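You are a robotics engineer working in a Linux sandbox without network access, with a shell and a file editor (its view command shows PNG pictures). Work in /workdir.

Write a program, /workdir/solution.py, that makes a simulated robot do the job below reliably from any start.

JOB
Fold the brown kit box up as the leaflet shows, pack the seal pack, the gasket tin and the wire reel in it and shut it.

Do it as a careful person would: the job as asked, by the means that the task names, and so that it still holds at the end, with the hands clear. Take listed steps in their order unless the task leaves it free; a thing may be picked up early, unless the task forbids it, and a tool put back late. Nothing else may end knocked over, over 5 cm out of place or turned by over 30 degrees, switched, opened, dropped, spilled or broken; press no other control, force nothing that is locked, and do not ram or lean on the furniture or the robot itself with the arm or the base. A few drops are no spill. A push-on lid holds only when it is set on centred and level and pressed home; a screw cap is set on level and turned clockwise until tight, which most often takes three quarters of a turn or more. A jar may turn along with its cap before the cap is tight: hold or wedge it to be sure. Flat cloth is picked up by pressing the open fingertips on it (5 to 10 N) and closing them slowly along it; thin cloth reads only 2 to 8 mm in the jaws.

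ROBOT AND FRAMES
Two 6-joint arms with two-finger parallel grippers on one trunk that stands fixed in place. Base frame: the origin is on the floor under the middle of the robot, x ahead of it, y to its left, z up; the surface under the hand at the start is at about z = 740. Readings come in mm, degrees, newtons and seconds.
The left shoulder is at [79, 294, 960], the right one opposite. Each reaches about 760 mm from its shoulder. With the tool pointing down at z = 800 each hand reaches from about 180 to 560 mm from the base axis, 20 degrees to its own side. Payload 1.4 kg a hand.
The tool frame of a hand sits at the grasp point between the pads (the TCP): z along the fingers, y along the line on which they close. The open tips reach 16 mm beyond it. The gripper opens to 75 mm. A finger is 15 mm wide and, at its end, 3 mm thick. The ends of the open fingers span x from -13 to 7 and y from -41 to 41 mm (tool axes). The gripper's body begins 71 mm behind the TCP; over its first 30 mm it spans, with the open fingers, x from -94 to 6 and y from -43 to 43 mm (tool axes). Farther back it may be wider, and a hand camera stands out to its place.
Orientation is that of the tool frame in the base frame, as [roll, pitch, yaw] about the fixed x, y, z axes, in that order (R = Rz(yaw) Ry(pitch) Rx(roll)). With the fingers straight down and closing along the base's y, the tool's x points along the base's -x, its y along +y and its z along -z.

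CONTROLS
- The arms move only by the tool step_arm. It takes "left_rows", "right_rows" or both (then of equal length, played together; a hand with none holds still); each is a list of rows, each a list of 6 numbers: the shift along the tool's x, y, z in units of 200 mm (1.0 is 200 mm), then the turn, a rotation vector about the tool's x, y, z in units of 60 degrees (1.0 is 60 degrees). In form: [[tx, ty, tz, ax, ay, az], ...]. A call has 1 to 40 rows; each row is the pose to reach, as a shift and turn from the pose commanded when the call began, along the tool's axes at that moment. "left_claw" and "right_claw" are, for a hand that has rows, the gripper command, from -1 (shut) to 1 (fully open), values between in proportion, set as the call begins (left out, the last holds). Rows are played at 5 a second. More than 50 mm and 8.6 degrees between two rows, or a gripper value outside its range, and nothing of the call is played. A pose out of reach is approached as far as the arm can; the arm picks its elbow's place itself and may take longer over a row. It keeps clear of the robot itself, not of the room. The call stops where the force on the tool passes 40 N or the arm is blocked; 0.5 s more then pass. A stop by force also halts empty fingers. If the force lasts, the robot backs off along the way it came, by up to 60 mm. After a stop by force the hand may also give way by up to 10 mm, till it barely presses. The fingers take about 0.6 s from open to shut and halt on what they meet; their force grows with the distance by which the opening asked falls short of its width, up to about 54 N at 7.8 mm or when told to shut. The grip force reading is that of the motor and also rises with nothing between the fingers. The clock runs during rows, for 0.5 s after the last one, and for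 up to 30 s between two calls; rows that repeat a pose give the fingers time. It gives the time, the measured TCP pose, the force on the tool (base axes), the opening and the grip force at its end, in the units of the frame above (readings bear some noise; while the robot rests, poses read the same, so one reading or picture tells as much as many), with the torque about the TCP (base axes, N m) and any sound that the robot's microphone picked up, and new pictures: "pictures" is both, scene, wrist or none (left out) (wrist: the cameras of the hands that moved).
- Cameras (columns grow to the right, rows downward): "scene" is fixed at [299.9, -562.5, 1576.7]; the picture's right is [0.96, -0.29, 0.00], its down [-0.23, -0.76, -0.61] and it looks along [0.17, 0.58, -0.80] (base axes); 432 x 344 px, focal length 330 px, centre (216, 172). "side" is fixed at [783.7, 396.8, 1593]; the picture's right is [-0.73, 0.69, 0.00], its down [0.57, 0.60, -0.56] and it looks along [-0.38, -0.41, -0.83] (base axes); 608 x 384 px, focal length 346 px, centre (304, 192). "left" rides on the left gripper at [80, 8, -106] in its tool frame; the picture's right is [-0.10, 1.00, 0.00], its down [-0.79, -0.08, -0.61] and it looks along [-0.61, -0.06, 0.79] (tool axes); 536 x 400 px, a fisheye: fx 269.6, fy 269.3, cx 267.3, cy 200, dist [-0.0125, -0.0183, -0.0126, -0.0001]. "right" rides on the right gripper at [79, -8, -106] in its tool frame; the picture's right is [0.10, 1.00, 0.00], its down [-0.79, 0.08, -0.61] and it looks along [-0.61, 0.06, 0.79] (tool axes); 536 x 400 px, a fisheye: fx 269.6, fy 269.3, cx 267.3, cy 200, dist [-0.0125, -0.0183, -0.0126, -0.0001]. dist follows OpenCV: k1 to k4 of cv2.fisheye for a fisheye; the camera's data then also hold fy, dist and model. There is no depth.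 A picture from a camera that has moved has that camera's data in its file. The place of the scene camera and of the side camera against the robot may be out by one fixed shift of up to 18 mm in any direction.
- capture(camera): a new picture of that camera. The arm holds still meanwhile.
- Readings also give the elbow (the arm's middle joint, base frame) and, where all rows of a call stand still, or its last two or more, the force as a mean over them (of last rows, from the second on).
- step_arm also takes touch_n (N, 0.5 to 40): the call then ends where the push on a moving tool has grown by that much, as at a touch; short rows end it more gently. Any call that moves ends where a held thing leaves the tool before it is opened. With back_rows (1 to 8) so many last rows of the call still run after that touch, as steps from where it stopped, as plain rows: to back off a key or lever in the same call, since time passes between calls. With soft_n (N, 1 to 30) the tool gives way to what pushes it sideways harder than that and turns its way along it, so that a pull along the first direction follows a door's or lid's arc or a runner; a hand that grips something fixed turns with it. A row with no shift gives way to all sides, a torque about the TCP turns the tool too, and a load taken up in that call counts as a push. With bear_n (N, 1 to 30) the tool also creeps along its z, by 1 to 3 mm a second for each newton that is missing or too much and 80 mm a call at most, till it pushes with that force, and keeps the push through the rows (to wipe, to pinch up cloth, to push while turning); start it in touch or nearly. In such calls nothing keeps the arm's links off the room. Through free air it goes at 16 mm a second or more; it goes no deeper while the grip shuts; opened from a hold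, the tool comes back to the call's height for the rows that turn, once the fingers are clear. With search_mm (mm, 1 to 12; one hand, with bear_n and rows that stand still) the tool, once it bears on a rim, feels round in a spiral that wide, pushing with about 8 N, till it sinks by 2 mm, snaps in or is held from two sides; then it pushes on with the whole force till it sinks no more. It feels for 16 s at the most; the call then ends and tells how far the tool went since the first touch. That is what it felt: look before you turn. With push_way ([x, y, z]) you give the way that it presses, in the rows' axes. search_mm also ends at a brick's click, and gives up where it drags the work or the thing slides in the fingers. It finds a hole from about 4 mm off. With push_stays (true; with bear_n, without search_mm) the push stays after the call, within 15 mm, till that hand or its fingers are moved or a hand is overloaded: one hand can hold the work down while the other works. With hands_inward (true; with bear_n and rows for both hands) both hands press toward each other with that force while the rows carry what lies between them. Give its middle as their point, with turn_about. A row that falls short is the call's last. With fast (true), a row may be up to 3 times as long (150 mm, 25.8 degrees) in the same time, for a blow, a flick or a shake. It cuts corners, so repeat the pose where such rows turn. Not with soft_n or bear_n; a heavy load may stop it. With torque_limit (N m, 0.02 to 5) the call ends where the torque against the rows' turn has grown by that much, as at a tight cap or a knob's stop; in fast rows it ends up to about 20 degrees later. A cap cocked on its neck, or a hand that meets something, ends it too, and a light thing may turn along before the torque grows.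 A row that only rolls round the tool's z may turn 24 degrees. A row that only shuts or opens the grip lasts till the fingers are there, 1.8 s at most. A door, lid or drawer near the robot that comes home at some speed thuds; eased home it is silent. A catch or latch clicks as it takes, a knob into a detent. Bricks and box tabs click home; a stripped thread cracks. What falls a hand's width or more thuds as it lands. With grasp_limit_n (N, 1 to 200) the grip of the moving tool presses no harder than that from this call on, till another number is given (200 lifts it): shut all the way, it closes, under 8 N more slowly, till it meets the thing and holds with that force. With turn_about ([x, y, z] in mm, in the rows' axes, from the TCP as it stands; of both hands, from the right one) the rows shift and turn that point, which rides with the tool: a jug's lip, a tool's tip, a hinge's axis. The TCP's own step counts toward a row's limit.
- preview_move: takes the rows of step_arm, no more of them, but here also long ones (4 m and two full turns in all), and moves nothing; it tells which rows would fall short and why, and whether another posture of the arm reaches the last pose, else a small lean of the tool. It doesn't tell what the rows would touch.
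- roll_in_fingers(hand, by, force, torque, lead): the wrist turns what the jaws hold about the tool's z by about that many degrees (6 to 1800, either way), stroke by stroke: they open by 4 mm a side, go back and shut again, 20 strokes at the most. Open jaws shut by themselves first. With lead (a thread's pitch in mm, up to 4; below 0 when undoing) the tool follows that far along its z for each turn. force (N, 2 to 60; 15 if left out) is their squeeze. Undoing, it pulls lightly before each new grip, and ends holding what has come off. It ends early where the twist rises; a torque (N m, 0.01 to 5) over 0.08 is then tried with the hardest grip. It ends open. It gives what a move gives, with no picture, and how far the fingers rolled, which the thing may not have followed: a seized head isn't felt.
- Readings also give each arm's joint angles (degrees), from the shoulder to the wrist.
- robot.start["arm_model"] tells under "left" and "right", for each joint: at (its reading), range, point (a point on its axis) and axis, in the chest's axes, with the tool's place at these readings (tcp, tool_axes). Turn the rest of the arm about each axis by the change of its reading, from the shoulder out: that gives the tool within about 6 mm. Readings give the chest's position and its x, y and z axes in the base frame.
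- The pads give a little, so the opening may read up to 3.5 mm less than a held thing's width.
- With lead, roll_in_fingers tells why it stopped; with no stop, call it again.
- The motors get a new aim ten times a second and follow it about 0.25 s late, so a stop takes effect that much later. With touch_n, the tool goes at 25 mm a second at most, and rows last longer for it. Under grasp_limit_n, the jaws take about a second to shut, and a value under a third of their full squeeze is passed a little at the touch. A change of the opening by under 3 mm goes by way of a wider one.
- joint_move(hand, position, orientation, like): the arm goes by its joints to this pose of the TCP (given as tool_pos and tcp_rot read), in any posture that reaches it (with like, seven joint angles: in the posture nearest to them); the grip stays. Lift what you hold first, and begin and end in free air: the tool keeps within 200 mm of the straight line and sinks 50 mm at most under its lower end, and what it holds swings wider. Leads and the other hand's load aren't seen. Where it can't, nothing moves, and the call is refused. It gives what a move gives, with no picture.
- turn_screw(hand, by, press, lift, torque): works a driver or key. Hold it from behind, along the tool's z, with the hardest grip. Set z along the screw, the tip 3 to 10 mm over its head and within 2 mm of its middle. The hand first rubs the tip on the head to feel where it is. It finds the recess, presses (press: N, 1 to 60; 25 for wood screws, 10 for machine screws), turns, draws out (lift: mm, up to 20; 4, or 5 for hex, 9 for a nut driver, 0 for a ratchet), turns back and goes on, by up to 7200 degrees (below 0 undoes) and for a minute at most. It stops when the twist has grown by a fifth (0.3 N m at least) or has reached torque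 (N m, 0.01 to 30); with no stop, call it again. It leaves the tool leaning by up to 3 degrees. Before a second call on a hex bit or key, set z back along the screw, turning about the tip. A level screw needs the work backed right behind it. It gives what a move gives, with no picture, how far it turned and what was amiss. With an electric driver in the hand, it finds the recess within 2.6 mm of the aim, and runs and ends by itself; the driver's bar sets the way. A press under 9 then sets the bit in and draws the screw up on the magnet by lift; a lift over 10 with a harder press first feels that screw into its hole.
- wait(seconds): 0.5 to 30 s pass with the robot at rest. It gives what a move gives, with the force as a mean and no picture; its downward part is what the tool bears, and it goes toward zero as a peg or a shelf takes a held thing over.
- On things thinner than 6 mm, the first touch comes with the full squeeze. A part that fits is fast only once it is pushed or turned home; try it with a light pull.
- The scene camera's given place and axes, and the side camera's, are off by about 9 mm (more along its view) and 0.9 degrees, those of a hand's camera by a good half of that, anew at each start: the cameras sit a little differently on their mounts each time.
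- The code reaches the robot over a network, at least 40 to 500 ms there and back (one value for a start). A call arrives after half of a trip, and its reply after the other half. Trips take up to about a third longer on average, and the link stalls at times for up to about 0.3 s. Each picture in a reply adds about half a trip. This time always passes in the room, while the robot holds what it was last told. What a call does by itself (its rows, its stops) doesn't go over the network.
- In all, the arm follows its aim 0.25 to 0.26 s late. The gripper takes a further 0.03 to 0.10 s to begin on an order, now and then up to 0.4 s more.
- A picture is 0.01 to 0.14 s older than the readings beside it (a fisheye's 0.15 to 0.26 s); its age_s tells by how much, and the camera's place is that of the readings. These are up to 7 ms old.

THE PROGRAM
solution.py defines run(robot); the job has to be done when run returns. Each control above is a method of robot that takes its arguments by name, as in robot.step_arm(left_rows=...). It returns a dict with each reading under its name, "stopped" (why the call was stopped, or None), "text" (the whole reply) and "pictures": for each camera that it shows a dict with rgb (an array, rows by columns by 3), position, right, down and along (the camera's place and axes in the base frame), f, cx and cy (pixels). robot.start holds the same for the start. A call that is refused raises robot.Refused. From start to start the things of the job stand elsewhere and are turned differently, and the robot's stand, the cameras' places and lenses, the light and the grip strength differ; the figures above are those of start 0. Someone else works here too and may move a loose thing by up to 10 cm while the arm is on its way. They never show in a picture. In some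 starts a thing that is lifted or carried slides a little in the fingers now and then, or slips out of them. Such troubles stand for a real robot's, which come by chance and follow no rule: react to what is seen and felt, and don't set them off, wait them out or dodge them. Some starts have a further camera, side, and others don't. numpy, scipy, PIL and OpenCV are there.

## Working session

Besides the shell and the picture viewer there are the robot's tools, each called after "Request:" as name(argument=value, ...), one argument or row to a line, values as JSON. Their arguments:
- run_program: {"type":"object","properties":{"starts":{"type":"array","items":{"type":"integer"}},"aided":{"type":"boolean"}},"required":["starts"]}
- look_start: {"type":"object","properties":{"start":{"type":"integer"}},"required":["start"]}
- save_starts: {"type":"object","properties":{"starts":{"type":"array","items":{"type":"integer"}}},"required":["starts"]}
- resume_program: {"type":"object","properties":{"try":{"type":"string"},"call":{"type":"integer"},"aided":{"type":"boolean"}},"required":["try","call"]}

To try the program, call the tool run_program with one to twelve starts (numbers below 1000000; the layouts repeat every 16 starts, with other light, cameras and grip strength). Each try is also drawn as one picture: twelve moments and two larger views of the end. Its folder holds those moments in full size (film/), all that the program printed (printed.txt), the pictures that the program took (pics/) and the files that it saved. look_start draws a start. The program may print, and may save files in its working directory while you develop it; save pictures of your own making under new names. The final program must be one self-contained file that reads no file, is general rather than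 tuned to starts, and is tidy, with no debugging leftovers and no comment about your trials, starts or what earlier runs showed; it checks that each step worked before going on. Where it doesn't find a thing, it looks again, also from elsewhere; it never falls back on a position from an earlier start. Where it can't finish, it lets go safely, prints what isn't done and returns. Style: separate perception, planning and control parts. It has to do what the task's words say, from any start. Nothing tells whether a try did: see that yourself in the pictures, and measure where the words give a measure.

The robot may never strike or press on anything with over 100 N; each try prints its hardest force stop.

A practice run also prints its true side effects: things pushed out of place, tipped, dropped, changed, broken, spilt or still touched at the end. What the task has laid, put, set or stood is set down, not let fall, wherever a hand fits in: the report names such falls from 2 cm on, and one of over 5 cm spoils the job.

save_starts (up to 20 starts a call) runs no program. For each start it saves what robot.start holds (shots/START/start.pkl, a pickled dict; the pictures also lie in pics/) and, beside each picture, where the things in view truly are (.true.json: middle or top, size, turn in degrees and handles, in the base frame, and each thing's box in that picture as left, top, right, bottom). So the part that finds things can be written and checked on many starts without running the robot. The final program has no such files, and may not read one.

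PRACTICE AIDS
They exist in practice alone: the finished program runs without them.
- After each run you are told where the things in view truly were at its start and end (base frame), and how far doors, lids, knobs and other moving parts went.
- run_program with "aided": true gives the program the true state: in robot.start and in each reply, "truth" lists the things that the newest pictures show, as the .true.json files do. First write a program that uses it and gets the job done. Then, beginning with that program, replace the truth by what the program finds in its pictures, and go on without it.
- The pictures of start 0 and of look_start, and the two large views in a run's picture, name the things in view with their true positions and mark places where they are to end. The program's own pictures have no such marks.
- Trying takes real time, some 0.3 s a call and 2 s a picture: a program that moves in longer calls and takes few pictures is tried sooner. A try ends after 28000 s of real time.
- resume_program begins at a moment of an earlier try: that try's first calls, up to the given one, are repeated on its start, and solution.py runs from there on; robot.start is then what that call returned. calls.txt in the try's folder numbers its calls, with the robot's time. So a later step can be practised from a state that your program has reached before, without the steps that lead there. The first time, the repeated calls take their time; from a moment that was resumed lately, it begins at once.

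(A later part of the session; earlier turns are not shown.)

```bash
cd /workdir; for s in 32 35 28 18 23 25 29 22 17; do echo "--- $s"; sed -n '/== 7/,/== 8/p' runs/070_start$s/dev.txt | grep -v "== " | sed -e 's/ d \[[^]]*\] z. / /' -e 's/^  //' -e 's/nFE90 fFE90 nS88 fS88//' | cut -c1-150 | head -32; done
```

```text
--- 32
T0 [254] lock_front FW91 WT97 IW35 nFE92 fFE92 nS90 fS90 L [30. 71. 24.] w52 F[ 1. -0.  4.] R [-16. -31.   1.] w0 F[ 0.  0. 21.]
T1 [256] squeeze FW89 WT95 IW65 nFE90 fFE90 nS90 fS90 L [28. 72. 11.] w24 F[ 1. -0.  1.] R [-16. -31.   1.] w0 F[-0.  1. 21.]
T2 [258] squeeze FW90 WT73 IW108  L [28. 79. 13.] w9 F[-1. -1. -0.] R [-16. -31.   1.] w0 F[-0. -0. 20.]
T3 [260] squeeze FW90 WT73 IW107  L [28. 79. 13.] w9 F[-2.  0. -2.] R [-16. -31.   1.] w0 F[ 1. -0. 20.]
T4 [263] press_tabs FW90 WT73 IW107  L [29. 79. 14.] w9 F[-2.  1.  1.] R [-50.  87.  62.] w0 F[-1. -1.  0.]
T5 [265] press_tabs FW90 WT79 IW101 nFE90 fFE90 nS89 fS89 L [29. 79. 12.] w9 F[-1.  0.  3.] R [-50.  86.  57.] w0 F[-2. -2. 10.]
# 267 ['heard: click, click']
T6 [267] press_tabs FW90 WT81 IW100 nFE90 fFE90 nS89 fS89 L [29. 80. 11.] w9 F[-1.  1.  7.] R [-51.  85.  55.] w0 F[-1. -2. 13.]
T7 [269] press_tabs FW90 WT81 IW100 nFE90 fFE90 nS89 fS89 L [29. 79. 14.] w9 F[-1.  1. -0.] R [-49.  11.  70.] w0 F[ 0.  0. -1.]
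T8 [271] lock_front FW90 WT80 IW99 nFE90 fFE90 nS89 fS89 L [31. 79. 13.] w70 F[ 1.  0. -1.] R [-50.  10.  69.] w0 F[ 0.  1. -1.]
T9 [273] lock_front FW90 WT80 IW99 nFE90 fFE90 nS89 fS89 L [32. 80. 79.] w70 F[-4.  1.  0.] R [-50.  10.  69.] w0 F[ 0.  1. -0.]
[278] t698 n2 q0.84 at 474,39,-4.7 err -7.7,1.7,0.3 FW=90/90 WT=50/80 IW=94/99 LID=10/15 nS=88/89 nFE=84/90 fS=89/89 fFE=83/90
--- 35
T0 [274] lock_front FW91 WT89 IW40 nFE93 fFE93 nS89 fS89 L [31. 67. 24.] w52 F[ 1. -1.  3.] R [-19. -33.  -3.] w0 F[ 1.  1. 20.]
T1 [276] squeeze FW89 WT89 IW74 nFE90 fFE90 nS89 fS89 L [31. 74. 11.] w22 F[ 1. -1.  3.] R [-19. -33.  -3.] w0 F[ 1.  0. 18.]
T2 [278] squeeze FW90 WT70 IW110  L [30. 78. 12.] w8 F[ 2. -1.  0.] R [-19. -33.  -3.] w0 F[ 2.  1. 18.]
T3 [280] squeeze FW90 WT70 IW110  L [30. 78. 12.] w9 F[ 2. -0. -0.] R [-19. -33.  -3.] w0 F[-0.  1. 19.]
T4 [283] press_tabs FW90 WT70 IW110  L [30. 78. 13.] w9 F[ 0. -0. -1.] R [-48.  87.  59.] w0 F[-0. -2.  0.]
T5 [285] press_tabs FW90 WT72 IW109  L [29. 79. 12.] w9 F[-1.  0.  2.] R [-49.  86.  54.] w0 F[-1. -1.  9.]
# 287 ['heard: click, click']
T6 [287] press_tabs FW90 WT80 IW100 nFE90 fFE90 nS89 fS89 L [29. 79. 10.] w9 F[-1. -0.  7.] R [-51.  86.  51.] w0 F[ 0. -0. 11.]
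T7 [289] press_tabs FW90 WT80 IW100 nFE90 fFE90 nS89 fS89 L [29. 79. 12.] w9 F[ 1. -0. -1.] R [-50.  10.  71.] w0 F[-2. -0.  0.]
T8 [291] lock_front FW90 WT80 IW99 nFE90 fFE90 nS89 fS89 L [29. 79. 12.] w70 F[1. 0. 0.] R [-51.  11.  71.] w0 F[ 1.  0. -0.]
T9 [293] lock_front FW90 WT80 IW99 nFE90 fFE90 nS89 fS89 L [29. 79. 76.] w70 F[ 1. -1. -1.] R [-50.  10.  71.] w0 F[-1. -0. -0.]
[298] t760 n2 q0.83 at 422,21,-1.4 err -3.6,-8.4,-1.4 FW=87/90 WT=71/80 IW=101/99 nS=88/89 nFE=84/90 fS=89/89 fFE=84/90
--- 28
T0 [237] lock_front FW90 WT84 IW51 nFE93 fFE93 nS89 fS89 L [30. 71. 23.] w52 F[ 0. -0.  3.] R [-16. -32.   0.] w0 F[ 1. -0. 21.]
T1 [239] squeeze FW89 WT88 IW75 nFE90 fFE90 nS89 fS89 L [30. 75.  9.] w24 F[-2.  2.  1.] R [-17. -32.   0.] w0 F[ 0. -1. 20.]
T2 [241] squeeze FW90 WT69 IW111 nFE90 fFE90 nS89 fS88 L [29. 79. 10.] w9 F[ 1. -0. -1.] R [-17. -32.   0.] w0 F[-0. -1. 19.]
T3 [243] squeeze FW90 WT69 IW111 nFE90 fFE90 nS89 fS88 L [29. 79. 10.] w9 F[-1.  1. -2.] R [-17. -32.   0.] w0 F[ 1.  0. 20.]
T4 [246] press_tabs FW90 WT69 IW112 nFE90 fFE90 nS89 fS88 L [30. 79. 12.] w9 F[-0.  0. -0.] R [-50.  87.  62.] w0 F[-1. -0.  2.]
T5 [248] press_tabs FW90 WT69 IW111  L [30. 80. 10.] w9 F[0. 0. 2.] R [-50.  88.  58.] w0 F[ 0. -0.  8.]
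T6 [250] press_tabs FW90 WT70 IW111  L [30. 80.  9.] w9 F[ 2. -0.  8.] R [-50.  86.  56.] w0 F[-2. -2. 13.]
T7 [252] press_tabs FW90 WT70 IW110  L [30. 81.  8.] w9 F[-0.  1. 12.] R [-50.  86.  54.] w0 F[-1. -2. 16.]
T8 [254] press_tabs FW90 WT71 IW109  L [31. 80. 12.] w9 F[-0.  1. -0.] R [-47.  89.  63.] w0 F[ 0. -1.  1.]
T9 [256] press_tabs FW90 WT70 IW108  L [31. 80. 12.] w14 F[ 0. -1. -1.] R [-47.  89.  63.] w0 F[-0. -1.  1.]
T10 [258] press_tabs FW90 WT70 IW108  L [31. 80. 12.] w14 F[ 0. -0.  0.] R [-48.  87.  58.] w0 F[-0. -1.  8.]
T11 [260] squeeze FW90 WT73 IW107 nFE90 fFE90 nS89 fS89 L [31. 81. 12.] w9 F[0. 1. 0.] R [-48.  87.  57.] w0 F[1. 0. 8.]
T12 [262] press_tabs FW90 WT75 IW105 nFE90 fFE90 nS89 fS89 L [30. 82. 10.] w9 F[-1.  0.  8.] R [-49.  86.  55.] w0 F[-1. -2. 12.]
# 264 ['heard: click, click']
T13 [264] press_tabs FW90 WT80 IW100 nFE90 fFE90 nS89 fS89 L [30. 82.  9.] w9 F[-1.  0. 11.] R [-49.  86.  53.] w0 F[-1. -1. 15.]
T14 [266] press_tabs FW90 WT80 IW100 nFE90 fFE90 nS89 fS89 L [30. 80. 12.] w9 F[-0.  1.  0.] R [-51.  12.  70.] w0 F[ 1.  1. -1.]
T15 [268] lock_front FW90 WT79 IW100 nFE90 fFE90 nS89 fS89 L [31. 79. 14.] w70 F[-0. -0. -0.] R [-51.  12.  70.] w0 F[0. 0. 0.]
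T16 [270] lock_front FW90 WT79 IW100 nFE90 fFE90 nS89 fS89 L [30. 78. 75.] w70 F[ 2. -2. -2.] R [-51.  12.  70.] w0 F[-1.  1. -1.]
[275] t684 n2 q0.87 at 418,31,-0.9 err -9.5,-0.7,0.1 FW=89/90 WT=57/79 IW=86/100 nS=88/89 nFE=84/90 fS=89/89 fFE=84/90
--- 18
T0 [237] lock_front FW90 WT79 IW55 nFE93 fFE93 nS88 fS88 L [31. 69. 23.] w52 F[ 1. -0.  4.] R [-17. -30.   1.] w0 F[ 0.  0. 19.]
T1 [239] squeeze FW89 WT81 IW86 nFE90 fFE90 nS89 fS88 L [31. 76.  9.] w20 F[-4.  1.  1.] R [-17. -30.   1.] w0 F[ 0.  0. 19.]
T2 [241] squeeze FW90 WT71 IW109  L [30. 79.  9.] w9 F[ 0.  0. -1.] R [-17. -29.   0.] w0 F[ 0.  2. 18.]
T3 [243] squeeze FW90 WT71 IW109  L [30. 78.  9.] w9 F[ 0. -0. -3.] R [-17. -29.   0.] w0 F[-0. -1. 20.]
T4 [246] press_tabs FW90 WT71 IW109  L [30. 78. 10.] w9 F[ 1. -0. -1.] R [-48.  86.  61.] w0 F[-0. -1.  1.]
T5 [248] press_tabs FW90 WT72 IW108  L [30. 79.  9.] w9 F[-2.  1.  2.] R [-49.  86.  57.] w0 F[-1. -1.  9.]
T6 [250] press_tabs FW90 WT79 IW101 nFE90 fFE90 nS89 fS89 L [30. 80.  8.] w9 F[1. 1. 5.] R [-51.  86.  55.] w0 F[ 1. -2. 13.]
# 252 ['heard: click, click']
T7 [252] press_tabs FW90 WT81 IW99 nFE90 fFE90 nS89 fS89 L [30. 80.  8.] w9 F[-1. -0. 12.] R [-52.  86.  53.] w0 F[-2. -2. 15.]
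T8 [254] press_tabs FW90 WT82 IW99 nFE90 fFE90 nS89 fS89 L [29. 79. 10.] w9 F[-1.  0. -0.] R [-52.  10.  70.] w0 F[-2. -1.  0.]
T9 [256] lock_front FW90 WT81 IW98 nFE90 fFE90 nS89 fS89 L [30. 79. 13.] w70 F[ 1. -0. -0.] R [-52.  10.  70.] w0 F[ 0. -0. -1.]
T10 [258] lock_front FW90 WT81 IW98 nFE90 fFE90 nS89 fS89 L [29. 79. 75.] w70 F[-3.  1.  0.] R [-52.  10.  70.] w0 F[-0.  1. -1.]
[263] t648 n2 q0.84 at 420,15,-4.5 err 0.4,-11.8,-2.5 FW=89/90 WT=51/81 IW=94/98 nS=87/89 nFE=85/90 fS=89/89 fFE=84/90
--- 23
T0 [262] lock_front FW90 WT57 IW74 nFE93 fFE93 nS86 fS86 L [31. 69. 27.] w52 F[ 1. -0.  3.] R [-15. -31.   1.] w0 F[-0. -0. 19.]
T1 [264] squeeze FW90 WT67 IW113  L [31. 79. 10.] w13 F[-1.  2.  0.] R [-15. -31.   1.] w0 F[ 0. -1. 20.]
T2 [266] squeeze FW90 WT67 IW113  L [31. 79. 10.] w9 F[ 0.  0. -2.] R [-15. -31.   1.] w0 F[ 1. -0. 20.]
T3 [268] squeeze FW90 WT67 IW113  L [31. 79. 10.] w9 F[ 0.  0. -2.] R [-15. -31.   1.] w0 F[-0. -0. 20.]
T4 [271] press_tabs FW90 WT66 IW113  L [31. 79. 10.] w9 F[ 0. -0. -1.] R [-48.  88.  63.] w0 F[-1. -1.  2.]
T5 [273] press_tabs FW90 WT67 IW113  L [31. 79.  9.] w9 F[-0. -0.  3.] R [-48.  87.  59.] w0 F[-1. -2.  9.]
T6 [275] press_tabs FW90 WT67 IW113  L [31. 80.  9.] w9 F[0. 1. 7.] R [-49.  87.  57.] w0 F[-1. -1. 13.]
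T7 [277] press_tabs FW90 WT68 IW112  L [30. 80.  8.] w9 F[-1.  1. 12.] R [-49.  87.  56.] w0 F[-1. -2. 16.]
T8 [279] press_tabs FW90 WT68 IW112  L [31. 80. 11.] w9 F[ 1.  0. -0.] R [-46.  87.  64.] w0 F[0. 1. 0.]
T9 [281] press_tabs FW90 WT64 IW110  L [31. 79. 12.] w14 F[ 1. -1.  0.] R [-47.  88.  64.] w0 F[-1. -0.  0.]
T10 [283] press_tabs FW90 WT64 IW110  L [31. 79. 12.] w14 F[ 1. -0.  0.] R [-47.  88.  60.] w0 F[-1. -1.  8.]
T11 [285] squeeze FW90 WT65 IW115  L [31. 80. 12.] w9 F[ 0. -0. -1.] R [-47.  88.  59.] w0 F[-0. -2.  8.]
T12 [287] press_tabs FW90 WT66 IW114  L [31. 81. 11.] w9 F[ 1. -0.  7.] R [-49.  88.  57.] w0 F[-0. -3. 12.]
# 289 ['heard: click, click']
T13 [289] press_tabs FW90 WT80 IW100 nFE90 fFE90 nS89 fS89 L [31. 81.  8.] w9 F[-1.  1. 12.] R [-49.  87.  54.] w0 F[ 0. -1. 15.]
T14 [291] press_tabs FW90 WT80 IW100 nFE90 fFE90 nS89 fS89 L [31. 80. 12.] w9 F[-1.  0.  0.] R [-50.  10.  70.] w0 F[ 0.  0. -0.]
T15 [293] lock_front FW90 WT79 IW100 nFE90 fFE90 nS89 fS89 L [31. 80. 14.] w70 F[ 2. -1. -1.] R [-50.  10.  70.] w0 F[-1. -0. -1.]
T16 [295] lock_front FW90 WT79 IW100 nFE90 fFE90 nS89 fS89 L [31. 80. 76.] w70 F[-3.  1.  0.] R [-50.  10.  70.] w0 F[ 0.  0. -1.]
[300] t732 n2 q0.85 at 429,26,-0.8 err -1.2,-8.1,-1.8 FW=89/90 WT=56/79 IW=85/100 nS=88/89 nFE=84/90 fS=89/89 fFE=83/90
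--- 25
T0 [277] lock_front FW89 WT87 IW49 nFE92 fFE92 nS89 fS89 L [31. 70. 21.] w52 F[-1. -1.  2.] R [-17. -31.   1.] w0 F[-0.  0. 21.]
T1 [279] squeeze FW89 WT88 IW76 nFE90 fFE90 nS89 fS89 L [31. 75.  8.] w24 F[-1. -0.  1.] R [-17. -31.   1.] w0 F[-0.  0. 20.]
T2 [281] squeeze FW90 WT72 IW108  L [30. 79.  8.] w8 F[ 0. -0. -3.] R [-17. -31.   1.] w0 F[ 0. -0. 20.]
T3 [283] squeeze FW90 WT72 IW108  L [30. 79.  9.] w8 F[ 0.  1. -3.] R [-17. -31.   1.] w0 F[ 1.  0. 20.]
T4 [286] press_tabs FW90 WT72 IW108  L [30. 79.  9.] w9 F[ 0.  0. -1.] R [-48.  86.  62.] w0 F[-0. -0.  0.]
T5 [288] press_tabs FW90 WT73 IW108  L [30. 80.  8.] w9 F[1. 0. 2.] R [-49.  86.  58.] w0 F[-0. -3.  9.]
T6 [290] press_tabs FW90 WT73 IW107  L [30. 80.  7.] w9 F[-1.  1.  6.] R [-50.  86.  56.] w0 F[-2. -2. 12.]
T7 [292] press_tabs FW90 WT74 IW106  L [30. 81.  6.] w9 F[ 2. -2. 11.] R [-51.  86.  55.] w0 F[ 0. -0. 16.]
T8 [294] press_tabs FW90 WT74 IW106  L [32. 81. 11.] w9 F[ 1. -0. -2.] R [-47.  89.  64.] w0 F[-0. -1.  1.]
T9 [296] press_tabs FW90 WT74 IW105  L [31. 81. 12.] w14 F[-0.  0.  0.] R [-47.  89.  64.] w0 F[-1. -1.  0.]
T10 [298] press_tabs FW90 WT79 IW100 nFE90 fFE90 nS89 fS89 L [31. 81. 12.] w14 F[-1.  0. -1.] R [-47.  86.  58.] w0 F[ 0. -0.  6.]
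T11 [300] squeeze FW90 WT80 IW101 nFE90 fFE90 nS89 fS89 L [32. 82. 12.] w9 F[-1.  1.  0.] R [-48.  86.  58.] w0 F[-0. -1.  9.]
# 302 ['heard: click, click']
T12 [302] press_tabs FW90 WT80 IW100 nFE90 fFE90 nS89 fS89 L [31. 82. 10.] w9 F[0. 1. 8.] R [-49.  86.  55.] w0 F[-1. -2. 13.]
T13 [304] press_tabs FW90 WT80 IW100 nFE90 fFE90 nS89 fS89 L [32. 81. 13.] w9 F[-0.  1. -2.] R [-47.  10.  70.] w0 F[-0.  0.  0.]
T14 [306] lock_front FW90 WT79 IW100 nFE90 fFE90 nS89 fS89 L [33. 80. 14.] w70 F[ 1. -1.  0.] R [-47.  10.  70.] w0 F[ 1.  0. -0.]
T15 [308] lock_front FW90 WT79 IW100 nFE90 fFE90 nS89 fS89 L [32. 78. 77.] w70 F[ 0.  1. -2.] R [-47.  10.  70.] w0 F[ 1. -0. -1.]
[313] t721 n2 q0.84 at 417,21,-4.2 err -6.1,-4.3,-1.2 FW=89/90 WT=61/79 IW=102/100 nS=88/89 nFE=85/90 fS=90/89 fFE=84/90
--- 29
T0 [236] lock_front FW91 WT52 IW78 nFE93 fFE93 nS85 fS85 L [32. 71. 33.] w52 F[-1.  0.  8.] R [-16. -32.   1.] w0 F[ 0.  0. 19.]
T1 [238] squeeze FW90 WT67 IW112  L [30. 79. 13.] w10 F[4. 1. 3.] R [-16. -32.   1.] w0 F[ 1. -0. 19.]
T2 [240] squeeze FW90 WT67 IW112  L [30. 80. 13.] w9 F[-0.  0. -1.] R [-16. -32.   1.] w0 F[ 1.  0. 19.]
T3 [242] squeeze FW90 WT67 IW113  L [30. 79. 13.] w9 F[ 1. -1. -2.] R [-16. -32.   1.] w0 F[ 1.  0. 20.]
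T4 [245] press_tabs FW90 WT67 IW113  L [31. 79. 13.] w9 F[1. 0. 1.] R [-48.  86.  62.] w0 F[-0. -2.  1.]
T5 [247] press_tabs FW90 WT67 IW113  L [30. 79. 12.] w9 F[ 0. -0.  4.] R [-49.  86.  59.] w0 F[-2. -1.  8.]
T6 [249] press_tabs FW90 WT68 IW112  L [30. 81. 11.] w9 F[0. 0. 8.] R [-50.  86.  57.] w0 F[-0. -1. 14.]
T7 [251] press_tabs FW90 WT68 IW112  L [30. 81.  9.] w9 F[ 1. -1. 11.] R [-50.  86.  55.] w0 F[-1. -1. 15.]
T8 [253] press_tabs FW90 WT68 IW112  L [31. 80. 14.] w9 F[ 1. -0. -2.] R [-48.  89.  63.] w0 F[-1. -1. -0.]
T9 [255] press_tabs FW90 WT63 IW110  L [31. 79. 14.] w14 F[-0.  0.  0.] R [-48.  89.  63.] w0 F[-0.  0.  1.]
T10 [257] press_tabs FW90 WT63 IW110  L [31. 80. 14.] w14 F[-1.  0. -0.] R [-48.  89.  60.] w0 F[-1. -3.  9.]
T11 [259] squeeze FW90 WT64 IW115  L [32. 81. 14.] w9 F[-0. -1.  0.] R [-48.  89.  59.] w0 F[-1. -3.  9.]
T12 [261] press_tabs FW90 WT64 IW115  L [31. 81. 12.] w9 F[ 2. -1.  9.] R [-48.  87.  57.] w0 F[-0. -1. 13.]
T13 [263] press_tabs FW90 WT65 IW115  L [31. 82. 10.] w9 F[ 0. -0. 12.] R [-49.  87.  55.] w0 F[-1. -1. 17.]
T14 [265] press_tabs FW90 WT64 IW115  L [31. 81. 14.] w9 F[-2.  1. -1.] R [-47.  88.  63.] w0 F[-1. -1.  1.]
T15 [267] press_tabs FW90 WT62 IW112  L [31. 81. 14.] w14 F[-1. -1. -1.] R [-47.  88.  63.] w0 F[1. 0. 1.]
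T16 [269] press_tabs FW90 WT62 IW111  L [31. 81. 14.] w14 F[-1.  0. -1.] R [-48.  88.  59.] w0 F[-1. -2.  8.]
T17 [271] squeeze FW90 WT63 IW116  L [31. 82. 14.] w8 F[ 2. -1. -0.] R [-48.  88.  59.] w0 F[-2. -3.  9.]
T18 [273] press_tabs FW90 WT64 IW116  L [30. 82. 12.] w8 F[-1. -0.  7.] R [-49.  87.  57.] w0 F[-2. -2. 13.]
T19 [275] press_tabs FW90 WT64 IW116  L [30. 82. 11.] w8 F[-0.  0. 13.] R [-49.  87.  55.] w0 F[ 0. -1. 16.]
T20 [277] press_tabs FW90 WT64 IW116  L [31. 81. 14.] w8 F[-1. -0. -1.] R [-49.  11.  73.] w0 F[ 2.  1. -1.]
T21 [279] lock_front FW57 WT39 IW69 nFE86 fFE86 nS81 fS81 L [31. 77. 17.] w70 F[-1.  0. -0.] R [-49.  11.  73.] w0 F[-0.  0.  0.]
T22 [281] lock_front FW53 WT39 IW69 nFE86 fFE86 nS81 fS81 L [30. 80. 77.] w70 F[-1.  0. -0.] R [-49.  11.  73.] w0 F[ 1.  1. -0.]
[289] t693 n4 q0.71 at 410,29,-0.9 err -17.5,2.7,0.1 FW=52/53 WT=4/39 IW=104/69 nS=80/81 nFE=62/86 fS=81/81 fFE=87/86
T23 [292] lock_front FW82 WT35 IW65 nFE93 fFE88 nS81 fS81 L [34. 69. 61.] w75 F[0. 4. 1.] R [-18. -33.   1.] w0 F[-0.  0. 21.]
T24 [294] lock_front FW91 WT29 IW88 nFE93 fFE93 nS82 fS82 L [33. 62. 37.] w46 F[0. 1. 5.] R [-18. -33.   1.] w0 F[ 0.  1. 20.]
T25 [296] free_ears FW88 WT34 IW94 nFE89 fFE89 nS84 fS84 L [31. 67. 24.] w46 F[ 3. -1.  1.] R [-18. -33.   1.] w0 F[ 1.  0. 19.]
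T26 [298] free_ears FW86 WT31 IW93 nFE89 fFE89 nS84 fS84 L [29. 65. 22.] w47 F[-1.  0.  3.] R [-18. -33.   1.] w0 F[ 0.  0. 20.]
T27 [300] squeeze FW90 WT59 IW120  L [29. 84.  8.] w9 F[-4.  2.  0.] R [-18. -33.   1.] w0 F[ 1. -0. 20.]
T28 [302] squeeze FW90 WT59 IW120  L [30. 83.  8.] w9 F[-0.  0. -2.] R [-18. -33.   1.] w0 F[ 1.  0. 21.]
T29 [304] squeeze FW90 WT59 IW120  L [29. 82.  9.] w9 F[-0. -0. -3.] R [-18. -33.   1.] w0 F[ 0. -1. 20.]
T30 [307] press_tabs FW90 WT60 IW120  L [30. 82.  9.] w9 F[-0.  0. -1.] R [-48.  87.  63.] w0 F[-0. -1.  1.]
--- 22
T0 [305] lock_front FW94 WT52 IW26 nFE116 fFE116 nS80 fS80 L [32. 67. 57.] w52 F[-0.  2. 14.] R [-15. -32.   1.] w0 F[ 0. -1. 20.]
T1 [307] free_ears FW93 WT53 IW28 nFE108 fFE108 nS82 fS82 L [32. 68. 59.] w52 F[1. 0. 7.] R [-16. -32.   1.] w0 F[-0. -1. 19.]
T2 [309] free_ears FW92 WT50 IW42 nFE108 fFE108 nS83 fS83 L [32. 68. 52.] w52 F[-0.  1. 11.] R [-16. -32.   1.] w0 F[-0. -0. 20.]
T3 [311] free_ears FW91 WT54 IW43 nFE96 fFE96 nS84 fS84 L [32. 69. 50.] w52 F[0. 1. 5.] R [-16. -32.   1.] w0 F[-1.  0. 20.]
T4 [313] free_ears FW91 WT47 IW76 nFE94 fFE94 nS84 fS84 L [32. 71. 34.] w51 F[1. 1. 5.] R [-16. -32.   1.] w0 F[-1. -1. 21.]
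T5 [315] squeeze FW89 WT50 IW108 nFE90 fFE90 nS86 fS86 L [33. 75. 14.] w26 F[ 3. -1.  3.] R [-16. -32.   1.] w0 F[ 0. -0. 19.]
T6 [317] squeeze FW91 WT58 IW121  L [32. 81. 14.] w8 F[0. 0. 1.] R [-16. -32.   1.] w0 F[ 0. -1. 20.]
T7 [319] squeeze FW91 WT58 IW121  L [32. 80. 14.] w8 F[ 0. -0. -0.] R [-16. -32.   1.] w0 F[-0. -0. 20.]
T8 [322] press_tabs FW90 WT58 IW121  L [32. 80. 15.] w8 F[ 0. -0.  0.] R [-49.  86.  62.] w0 F[0. 0. 0.]
T9 [324] press_tabs FW90 WT59 IW120  L [32. 80. 13.] w8 F[1. 0. 4.] R [-49.  86.  58.] w0 F[-1. -2. 10.]
T10 [326] press_tabs FW90 WT59 IW120  L [32. 81. 12.] w8 F[0. 1. 9.] R [-50.  86.  57.] w0 F[-2. -2. 14.]
T11 [328] press_tabs FW90 WT60 IW120  L [32. 81. 11.] w8 F[ 1. -0. 13.] R [-50.  85.  56.] w0 F[-1. -1. 16.]
T12 [330] press_tabs FW90 WT60 IW120  L [32. 80. 14.] w8 F[-2.  1. -1.] R [-48.  87.  61.] w0 F[ 2.  0. -0.]
T13 [332] press_tabs FW90 WT54 IW118  L [32. 80. 14.] w14 F[-1.  0.  1.] R [-48.  87.  62.] w0 F[ 1.  0. -0.]
T14 [334] press_tabs FW90 WT54 IW118  L [32. 80. 15.] w14 F[-1.  1.  0.] R [-48.  87.  59.] w0 F[-2. -2.  8.]
T15 [336] squeeze FW90 WT59 IW121  L [32. 81. 15.] w9 F[ 2.  0. -1.] R [-48.  87.  59.] w0 F[-1. -3.  8.]
T16 [338] press_tabs FW90 WT60 IW120  L [32. 82. 12.] w9 F[-0.  1.  8.] R [-49.  86.  57.] w0 F[-1. -1. 14.]
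T17 [340] press_tabs FW90 WT60 IW119  L [31. 82. 11.] w9 F[ 2.  0. 13.] R [-49.  86.  56.] w0 F[-2. -2. 16.]
T18 [342] press_tabs FW90 WT60 IW119  L [32. 81. 15.] w9 F[-0. -0. -0.] R [-47.  88.  61.] w0 F[ 0. -1. -1.]
T19 [344] press_tabs FW90 WT52 IW116  L [32. 80. 15.] w12 F[-1.  0.  0.] R [-47.  88.  62.] w0 F[ 0. -0.  0.]
T20 [346] press_tabs FW90 WT58 IW114  L [32. 81. 16.] w9 F[-1.  0. -1.] R [-47.  86.  59.] w0 F[-1. -0.  7.]
T21 [348] squeeze FW90 WT60 IW119  L [32. 80. 16.] w9 F[ 1.  1. -0.] R [-47.  86.  59.] w0 F[ 1. -1.  7.]
T22 [350] press_tabs FW90 WT61 IW118  L [31. 81. 13.] w9 F[1. 1. 9.] R [-48.  86.  56.] w0 F[-0. -2. 13.]
T23 [352] press_tabs FW90 WT66 IW114  L [32. 82. 11.] w9 F[ 1.  0. 11.] R [-48.  86.  55.] w0 F[-1. -1. 15.]
T24 [354] press_tabs FW90 WT67 IW113  L [32. 80. 15.] w9 F[-0.  1.  0.] R [-51.  12.  70.] w0 F[-2. -0. -1.]
T25 [356] lock_front FW60 WT36 IW69 nFE82 fFE82 nS80 fS80 L [33. 77. 17.] w70 F[2. 0. 0.] R [-50.  11.  70.] w0 F[-0.  1. -1.]
T26 [358] lock_front FW57 WT36 IW68 nFE80 fFE80 nS79 fS79 L [31. 78. 76.] w70 F[ 1.  0. -1.] R [-50.  11.  70.] w0 F[-0.  0. -0.]
[366] t831 n4 q0.80 at 418,35,2.0 err -6.3,12.0,1.0 FW=55/57 WT=3/36 IW=102/68 nS=79/79 nFE=86/80 fS=79/79 fFE=71/80
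T27 [369] lock_front FW76 WT32 IW64 nFE88 fFE88 nS78 fS78 L [33. 68. 61.] w75 F[ 0.  3. -0.] R [-16. -30.   1.] w0 F[-1. -1. 20.]
T28 [371] lock_front FW91 WT20 IW85 nFE95 fFE94 nS81 fS81 L [32. 64. 46.] w46 F[-1.  3.  9.] R [-16. -30.   1.] w0 F[-2.  0. 19.]
T29 [373] free_ears FW87 WT37 IW85 nFE89 fFE89 nS84 fS84 L [28. 67. 36.] w46 F[-0.  0.  2.] R [-16. -30.   1.] w0 F[-2. -0. 20.]
T30 [375] free_ears FW88 WT40 IW89 nFE89 fFE89 nS84 fS84 L [27. 62. 19.] w46 F[ 0. -0.  1.] R [-16. -30.   1.] w0 F[-1. -2. 20.]
--- 17
T0 [261] lock_front FW96 WT50 IW24 nFE121 fFE120 nS78 fS78 L [31. 65. 58.] w51 F[-0.  1. 14.] R [-17. -33.  -2.] w0 F[-0. -0. 19.]
T1 [263] free_ears FW93 WT50 IW26 nFE110 fFE110 nS80 fS80 L [31. 67. 59.] w51 F[-3.  3.  6.] R [-17. -33.  -2.] w0 F[ 1.  2. 20.]
T2 [265] free_ears FW93 WT45 IW43 nFE109 fFE110 nS82 fS82 L [31. 67. 52.] w51 F[-1.  2. 10.] R [-17. -33.  -2.] w0 F[ 0.  0. 18.]
T3 [267] free_ears FW91 WT49 IW45 nFE97 fFE97 nS83 fS83 L [31. 68. 50.] w51 F[-0.  1.  5.] R [-17. -33.  -2.] w0 F[-0.  1. 18.]
T4 [269] free_ears FW91 WT40 IW76 nFE94 fFE94 nS83 fS83 L [31. 72. 38.] w52 F[-0.  1.  5.] R [-17. -33.  -2.] w0 F[ 1.  0. 20.]
T5 [271] free_ears FW91 WT40 IW78 nFE94 fFE94 nS83 fS83 L [32. 71. 36.] w52 F[ 2. -1.  6.] R [-17. -33.  -2.] w0 F[ 0.  1. 18.]
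T6 [273] free_ears FW91 WT40 IW82 nFE93 fFE93 nS84 fS84 L [31. 69. 31.] w52 F[ 0. -0.  4.] R [-17. -33.  -2.] w0 F[ 1. -0. 20.]
T7 [275] squeeze FW89 WT44 IW107 nFE90 fFE90 nS86 fS86 L [32. 74. 20.] w28 F[ 1. -1.  5.] R [-17. -33.  -2.] w0 F[ 1.  1. 18.]
T8 [277] squeeze FW91 WT58 IW121  L [31. 80. 20.] w9 F[-1.  2.  2.] R [-17. -33.  -2.] w0 F[ 0.  0. 19.]
T9 [279] squeeze FW90 WT59 IW120  L [31. 80. 19.] w9 F[-4.  3.  0.] R [-18. -33.  -2.] w0 F[ 2.  0. 20.]
T10 [282] press_tabs FW90 WT60 IW120  L [31. 80. 20.] w9 F[-1.  1.  0.] R [-49.  87.  61.] w0 F[ 0. -0.  2.]
T11 [284] press_tabs FW90 WT61 IW119  L [31. 80. 19.] w9 F[-0. -1.  6.] R [-48.  86.  56.] w0 F[-1. -2.  9.]
T12 [286] press_tabs FW90 WT62 IW118  L [31. 81. 18.] w9 F[-1.  1. 10.] R [-50.  86.  53.] w0 F[-0. -1. 12.]
T13 [288] press_tabs FW90 WT72 IW108  L [31. 82.  9.] w9 F[-0. -0. 10.] R [-50.  85.  51.] w0 F[-1. -0. 14.]
T14 [290] press_tabs FW90 WT73 IW107  L [31. 80. 12.] w9 F[-1.  0. -0.] R [-48.  88.  61.] w0 F[-0. -0. -0.]
T15 [292] press_tabs FW90 WT71 IW108  L [31. 80. 12.] w14 F[-0. -1.  1.] R [-48.  88.  61.] w0 F[-1. -1.  0.]
T16 [294] press_tabs FW90 WT71 IW108  L [31. 80. 12.] w14 F[ 0. -1. -1.] R [-48.  86.  55.] w0 F[-2. -1.  7.]
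T17 [296] squeeze FW90 WT72 IW108  L [31. 81. 12.] w9 F[-0.  0.  0.] R [-48.  86.  55.] w0 F[-1. -1.  7.]
T18 [298] press_tabs FW90 WT72 IW108  L [31. 81. 10.] w9 F[-0.  1.  8.] R [-49.  86.  52.] w0 F[-2. -0. 12.]
T19 [300] press_tabs FW90 WT75 IW105 nFE90 fFE90 nS89 fS89 L [30. 81.  9.] w9 F[ 0. -0. 11.] R [-50.  86.  51.] w0 F[ 1. -0. 14.]
T20 [302] press_tabs FW90 WT76 IW104 nFE90 fFE90 nS89 fS89 L [31. 81. 12.] w9 F[ 0.  0. -1.] R [-49.  87.  59.] w0 F[-1. -0.  1.]
T21 [304] press_tabs FW90 WT74 IW105  L [31. 81. 12.] w14 F[ 0.  0. -1.] R [-49.  87.  59.] w0 F[ 1. -0.  0.]
T22 [306] press_tabs FW90 WT74 IW105  L [31. 81. 12.] w14 F[ 0.  0. -0.] R [-49.  86.  55.] w0 F[-0. -2.  7.]
T23 [308] squeeze FW90 WT74 IW106  L [31. 81. 12.] w9 F[1. 0. 1.] R [-49.  86.  55.] w0 F[-1. -2.  7.]
T24 [310] press_tabs FW90 WT74 IW106 nFE90 fFE90 nS89 fS89 L [31. 81. 10.] w9 F[-1. -0.  8.] R [-50.  86.  52.] w0 F[ 0. -0. 13.]
T25 [312] press_tabs FW90 WT76 IW104 nFE90 fFE90 nS89 fS89 L [30. 82.  9.] w9 F[ 2. -0. 12.] R [-51.  85.  51.] w0 F[ 1. -0. 14.]
T26 [314] press_tabs FW90 WT77 IW104 nFE90 fFE90 nS89 fS89 L [31. 80. 11.] w9 F[-0.  1. -0.] R [-52.  11.  70.] w0 F[-1.  1. -2.]
T27 [316] lock_front FW90 WT74 IW104  L [30. 79. 12.] w70 F[ 1. -0.  0.] R [-51.  11.  69.] w0 F[-0.  1. -0.]
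T28 [318] lock_front FW90 WT74 IW104  L [32. 80. 75.] w70 F[-0.  0.  0.] R [-51.  11.  69.] w0 F[-1. -0.  0.]
[326] t780 n4 q0.82 at 447,28,-0.7 err -6.1,-7.2,-0.7 FW=90/90 WT=57/74 IW=98/104 nS=87/88 nFE=84/90 fS=89/88 fFE=81/90
T29 [329] lock_front FW90 WT72 IW107  L [30. 62. 66.] w75 F[1. 2. 0.] R [-18. -32.  -2.] w0 F[ 2. -0. 19.]
T30 [331] lock_front FW88 WT40 IW88 nFE89 fFE89 nS84 fS84 L [29. 61. 22.] w46 F[-1.  1.  2.] R [-18. -32.  -2.] w0 F[ 1.  1. 19.]
```

```bash
cd /workdir; for r in runs/070_start* runs/068_start*; do echo "$r $(head -1 $r/dev.txt | grep -o 'variant.*') $(sed -n '/== 4/,/== 6/p' $r/dev.txt | grep -oE '(nS|fS|nFE|fFE)=[0-9]+/[0-9]+' | tr '\n' ' ') | $(sed -n '/== 6/,/== 7/p' $r/dev.txt | grep -oE 'FW=[0-9]+/[0-9]+ WT.*' | tr '\n' ' ')"; done; cat src/20_box.py | sed -n 1,75p
```

```text
runs/070_start17 variant 2 fS=77/77 nS=74/74 fS=77/77 fFE=82/79 nS=75/74 nFE=80/78 fS=77/77 nS=74/75  | FW=55/57 WT=22/28 IW=10/2 
runs/070_start18 variant 0 fS=80/81 nS=80/81 fS=82/81 fFE=89/86 nS=80/81 nFE=87/86 fS=81/81 nS=80/81  | FW=51/52 WT=22/36 IW=30/9 fFE=91/86 
runs/070_start22 variant 2 fS=77/77 nS=72/72 nS=77/77 fS=77/77 fFE=80/77 nS=79/77 nFE=78/76 fS=77/78 nS=77/77  | FW=53/55 WT=8/30 IW=31/2 
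runs/070_start23 variant 0 fS=80/81 nS=81/81 fS=80/81 fFE=88/87 nS=81/81 nFE=87/86 fS=81/81 nS=81/82  | FW=52/52 WT=32/35 IW=13/10 LID=11/14 
runs/070_start24 variant 2  | 
runs/070_start25 variant 0 fS=80/81 nS=80/81 fS=82/81 fFE=89/86 nS=81/82 nFE=87/86 fS=82/81 nS=81/82  | FW=52/52 WT=24/38 IW=19/2 
runs/070_start28 variant 0 fS=80/81 nS=81/81 fS=82/81 fFE=89/86 nS=81/82 nFE=87/87 fS=81/81 nS=81/82  | FW=53/53 WT=30/37 IW=9/2 
runs/070_start29 variant 0 fS=80/81 nS=79/80 fS=82/81 fFE=89/86 nS=79/81 nFE=87/86 fS=82/81 nS=81/81  | FW=53/52 WT=32/35 IW=11/10 
runs/070_start32 variant 0 fS=80/81 nS=81/81 fS=81/81 fFE=87/86 nS=81/81 nFE=87/86 fS=81/81 nS=81/82  | FW=52/52 WT=38/39 IW=3/2 LID=10/14 
runs/070_start35 variant 0 fS=81/81 nS=80/81 fS=83/81 fFE=89/86 nS=80/82 nFE=87/86 fS=82/81 nS=81/82  | FW=52/52 WT=32/37 IW=14/10 
runs/070_start37 variant 1 fS=76/76 nS=75/74 fS=77/77 fFE=88/86 nS=76/75 nFE=88/86 fS=77/77 nS=74/75  | FW=54/55 WT=25/30 IW=9/2 
runs/070_start42 variant 2 fS=75/75 nS=78/78 fS=76/76 fFE=80/78 nS=79/78 nFE=80/79 fS=76/76 nS=78/79  | FW=56/57 WT=24/28 IW=7/2 
runs/068_start16  fS=78/79 nS=78/78 fS=79/79 fFE=89/86 nS=78/79 nFE=87/86 fS=79/79 nS=78/79  | FW=52/52 WT=32/38 IW=10/5 
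runs/068_start18  fS=79/79 nS=77/77 fS=80/79 fFE=89/86 nS=77/77 nFE=87/86 fS=80/80 nS=77/77  | FW=51/53 WT=28/36 IW=17/5 
runs/068_start19  fS=79/79 nS=79/79 fS=80/79 fFE=89/86 nS=79/80 nFE=86/86 fS=79/79 nS=79/80  | FW=52/52 WT=31/37 IW=14/8 
runs/068_start21  fS=79/79 nS=79/78 fS=80/79 fFE=89/86 nS=78/79 nFE=86/86 fS=80/80 nS=78/79  | FW=54/54 WT=12/35 IW=28/2 
runs/068_start24  fS=79/79 nS=79/80 fS=81/79 fFE=90/86 nS=79/80 nFE=86/85 fS=80/79 nS=80/80  | FW=53/53 WT=28/37 IW=11/2 
runs/068_start26  fS=78/78 nS=79/78 fS=78/79 fFE=89/86 nS=78/78 nFE=87/86 fS=79/79 nS=77/78  | FW=52/52 WT=18/37 IW=25/2 
runs/068_start27  fS=78/79 nS=80/79 fS=78/79 fFE=88/87 nS=81/80 nFE=88/86 fS=79/79 nS=80/80  | FW=53/53 WT=28/36 IW=11/2 
runs/068_start28  fS=78/79 nS=78/77 fS=79/79 fFE=89/87 nS=78/78 nFE=88/86 fS=79/79 nS=77/78  | FW=55/58 WT=26/31 IW=12/2 
runs/068_start4  fS=80/79 nS=79/80 fS=81/80 fFE=89/86 nS=79/80 nFE=88/86 fS=80/80 nS=80/80  | FW=53/52 WT=30/38 IW=10/2 
# ---------------------------------------------------------------- the box

# Box frame: origin on the table under the middle of the base; u away from the robot, v from the lid to the front wall.
CARD = 3.0
NEAR, FAR = -1, 1
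FRONT, BACK = 1, -1


class Panel:
    """A stiff piece of the blank: its outline when flat (anticlockwise), and the crease that joins it to its parent."""

    def __init__(self, parent, outline, crease=(0, 0), outward=(0, 1)):
        self.parent = parent
        self.outline = np.array([(u, v, CARD / 2) for u, v in outline])
        self.crease = vec(*crease, CARD / 2)
        self.axis = np.cross(vec(*outward, 0), Z)
        self.rim, self.rim_normals = rim_points(self.outline, 5)
        hull = self.outline[cv2.convexHull(self.outline[:, :2].astype(np.float32), returnPoints=False)[:, 0]]
        self.normals = np.array([unit(np.cross(b - a, Z)) for a, b in zip(hull, np.roll(hull, -1, 0))])
        self.extents = (self.normals * hull).sum(1)

    def fold(self, angle):
        R = turn(self.axis, angle)
        return Pose(self.crease - R @ self.crease, R)

    def covers(self, points):
        return (points @ self.normals.T < self.extents).all(-1)


def rim_points(outline, spacing):
    """Points along the sides of a level polygon, and the outward direction at each."""
    points, normals = [], []
    for a, b in zip(outline, np.roll(outline, -1, 0)):
        count = round(np.linalg.norm(b - a) / spacing)
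        points += [a + (b - a) * (k + 0.5) / count for k in range(count)]
        normals += [unit(np.cross(b - a, Z))] * count
    return np.array(points), np.array(normals)


def mirrored(half):
    return half + [(-u, v) for u, v in reversed(half)]


def side(s):
    return "near side" if s == NEAR else "far side"


def ear(s, t):
    return ("near " if s == NEAR else "far ") + ("front ear" if t == FRONT else "back ear")


def wing(s):
    return "near wing" if s == NEAR else "far wing"


def make_panels():
    panels = {
        "base": Panel(None, mirrored([(86.5, -81.5), (86.5, 81.5)])),
        "front wall": Panel("base", mirrored([(86.5, 81.5), (86.5, 130.4)]), (0, 81.5), (0, 1)),
        "wall top": Panel("front wall", mirrored([(84.5, 130.4), (84.5, 137.4)]), (0, 130.4), (0, 1)),
        "inner wall": Panel("wall top", mirrored([(83.5, 137.4), (80.5, 184.5), (65, 184.5), (64, 187.3), (30, 187.3),
                                                  (29, 184.5)]), (0, 137.4), (0, 1)),
        "back wall": Panel("base", mirrored([(86.5, -130.5), (86.5, -81.5)]), (0, -81.5), (0, -1)),
        "lid": Panel("back wall", mirrored([(82, -283.5), (82, -130.5)]), (0, -130.5), (0, -1)),
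        "flap": Panel("lid", mirrored([(64, -323.5), (77, -283.5)]), (0, -283.5), (0, -1)),
    }
    for s in (NEAR, FAR):
        def on_side(points):
            return [(s * u, v) for u, v in points][::s]
        panels[side(s)] = Panel("base", on_side([(86.5, -78.2), (135.5, -78.2), (135.5, 78.2), (86.5, 78.2)]),
                                (s * 86.5, 0), (s, 0))
        panels[ear(s, FRONT)] = Panel(side(s), on_side([(89, 78.2), (133.5, 78.2), (133.5, 117.5), (123, 137.3),
                                                        (89, 137.3)]), (0, 78.2), (0, 1))
        panels[ear(s, BACK)] = Panel(side(s), on_side([(89, -135.5), (123, -135.5), (133.3, -114), (133.3, -78.2),
                                                       (89, -78.2)]), (0, -78.2), (0, -1))
```

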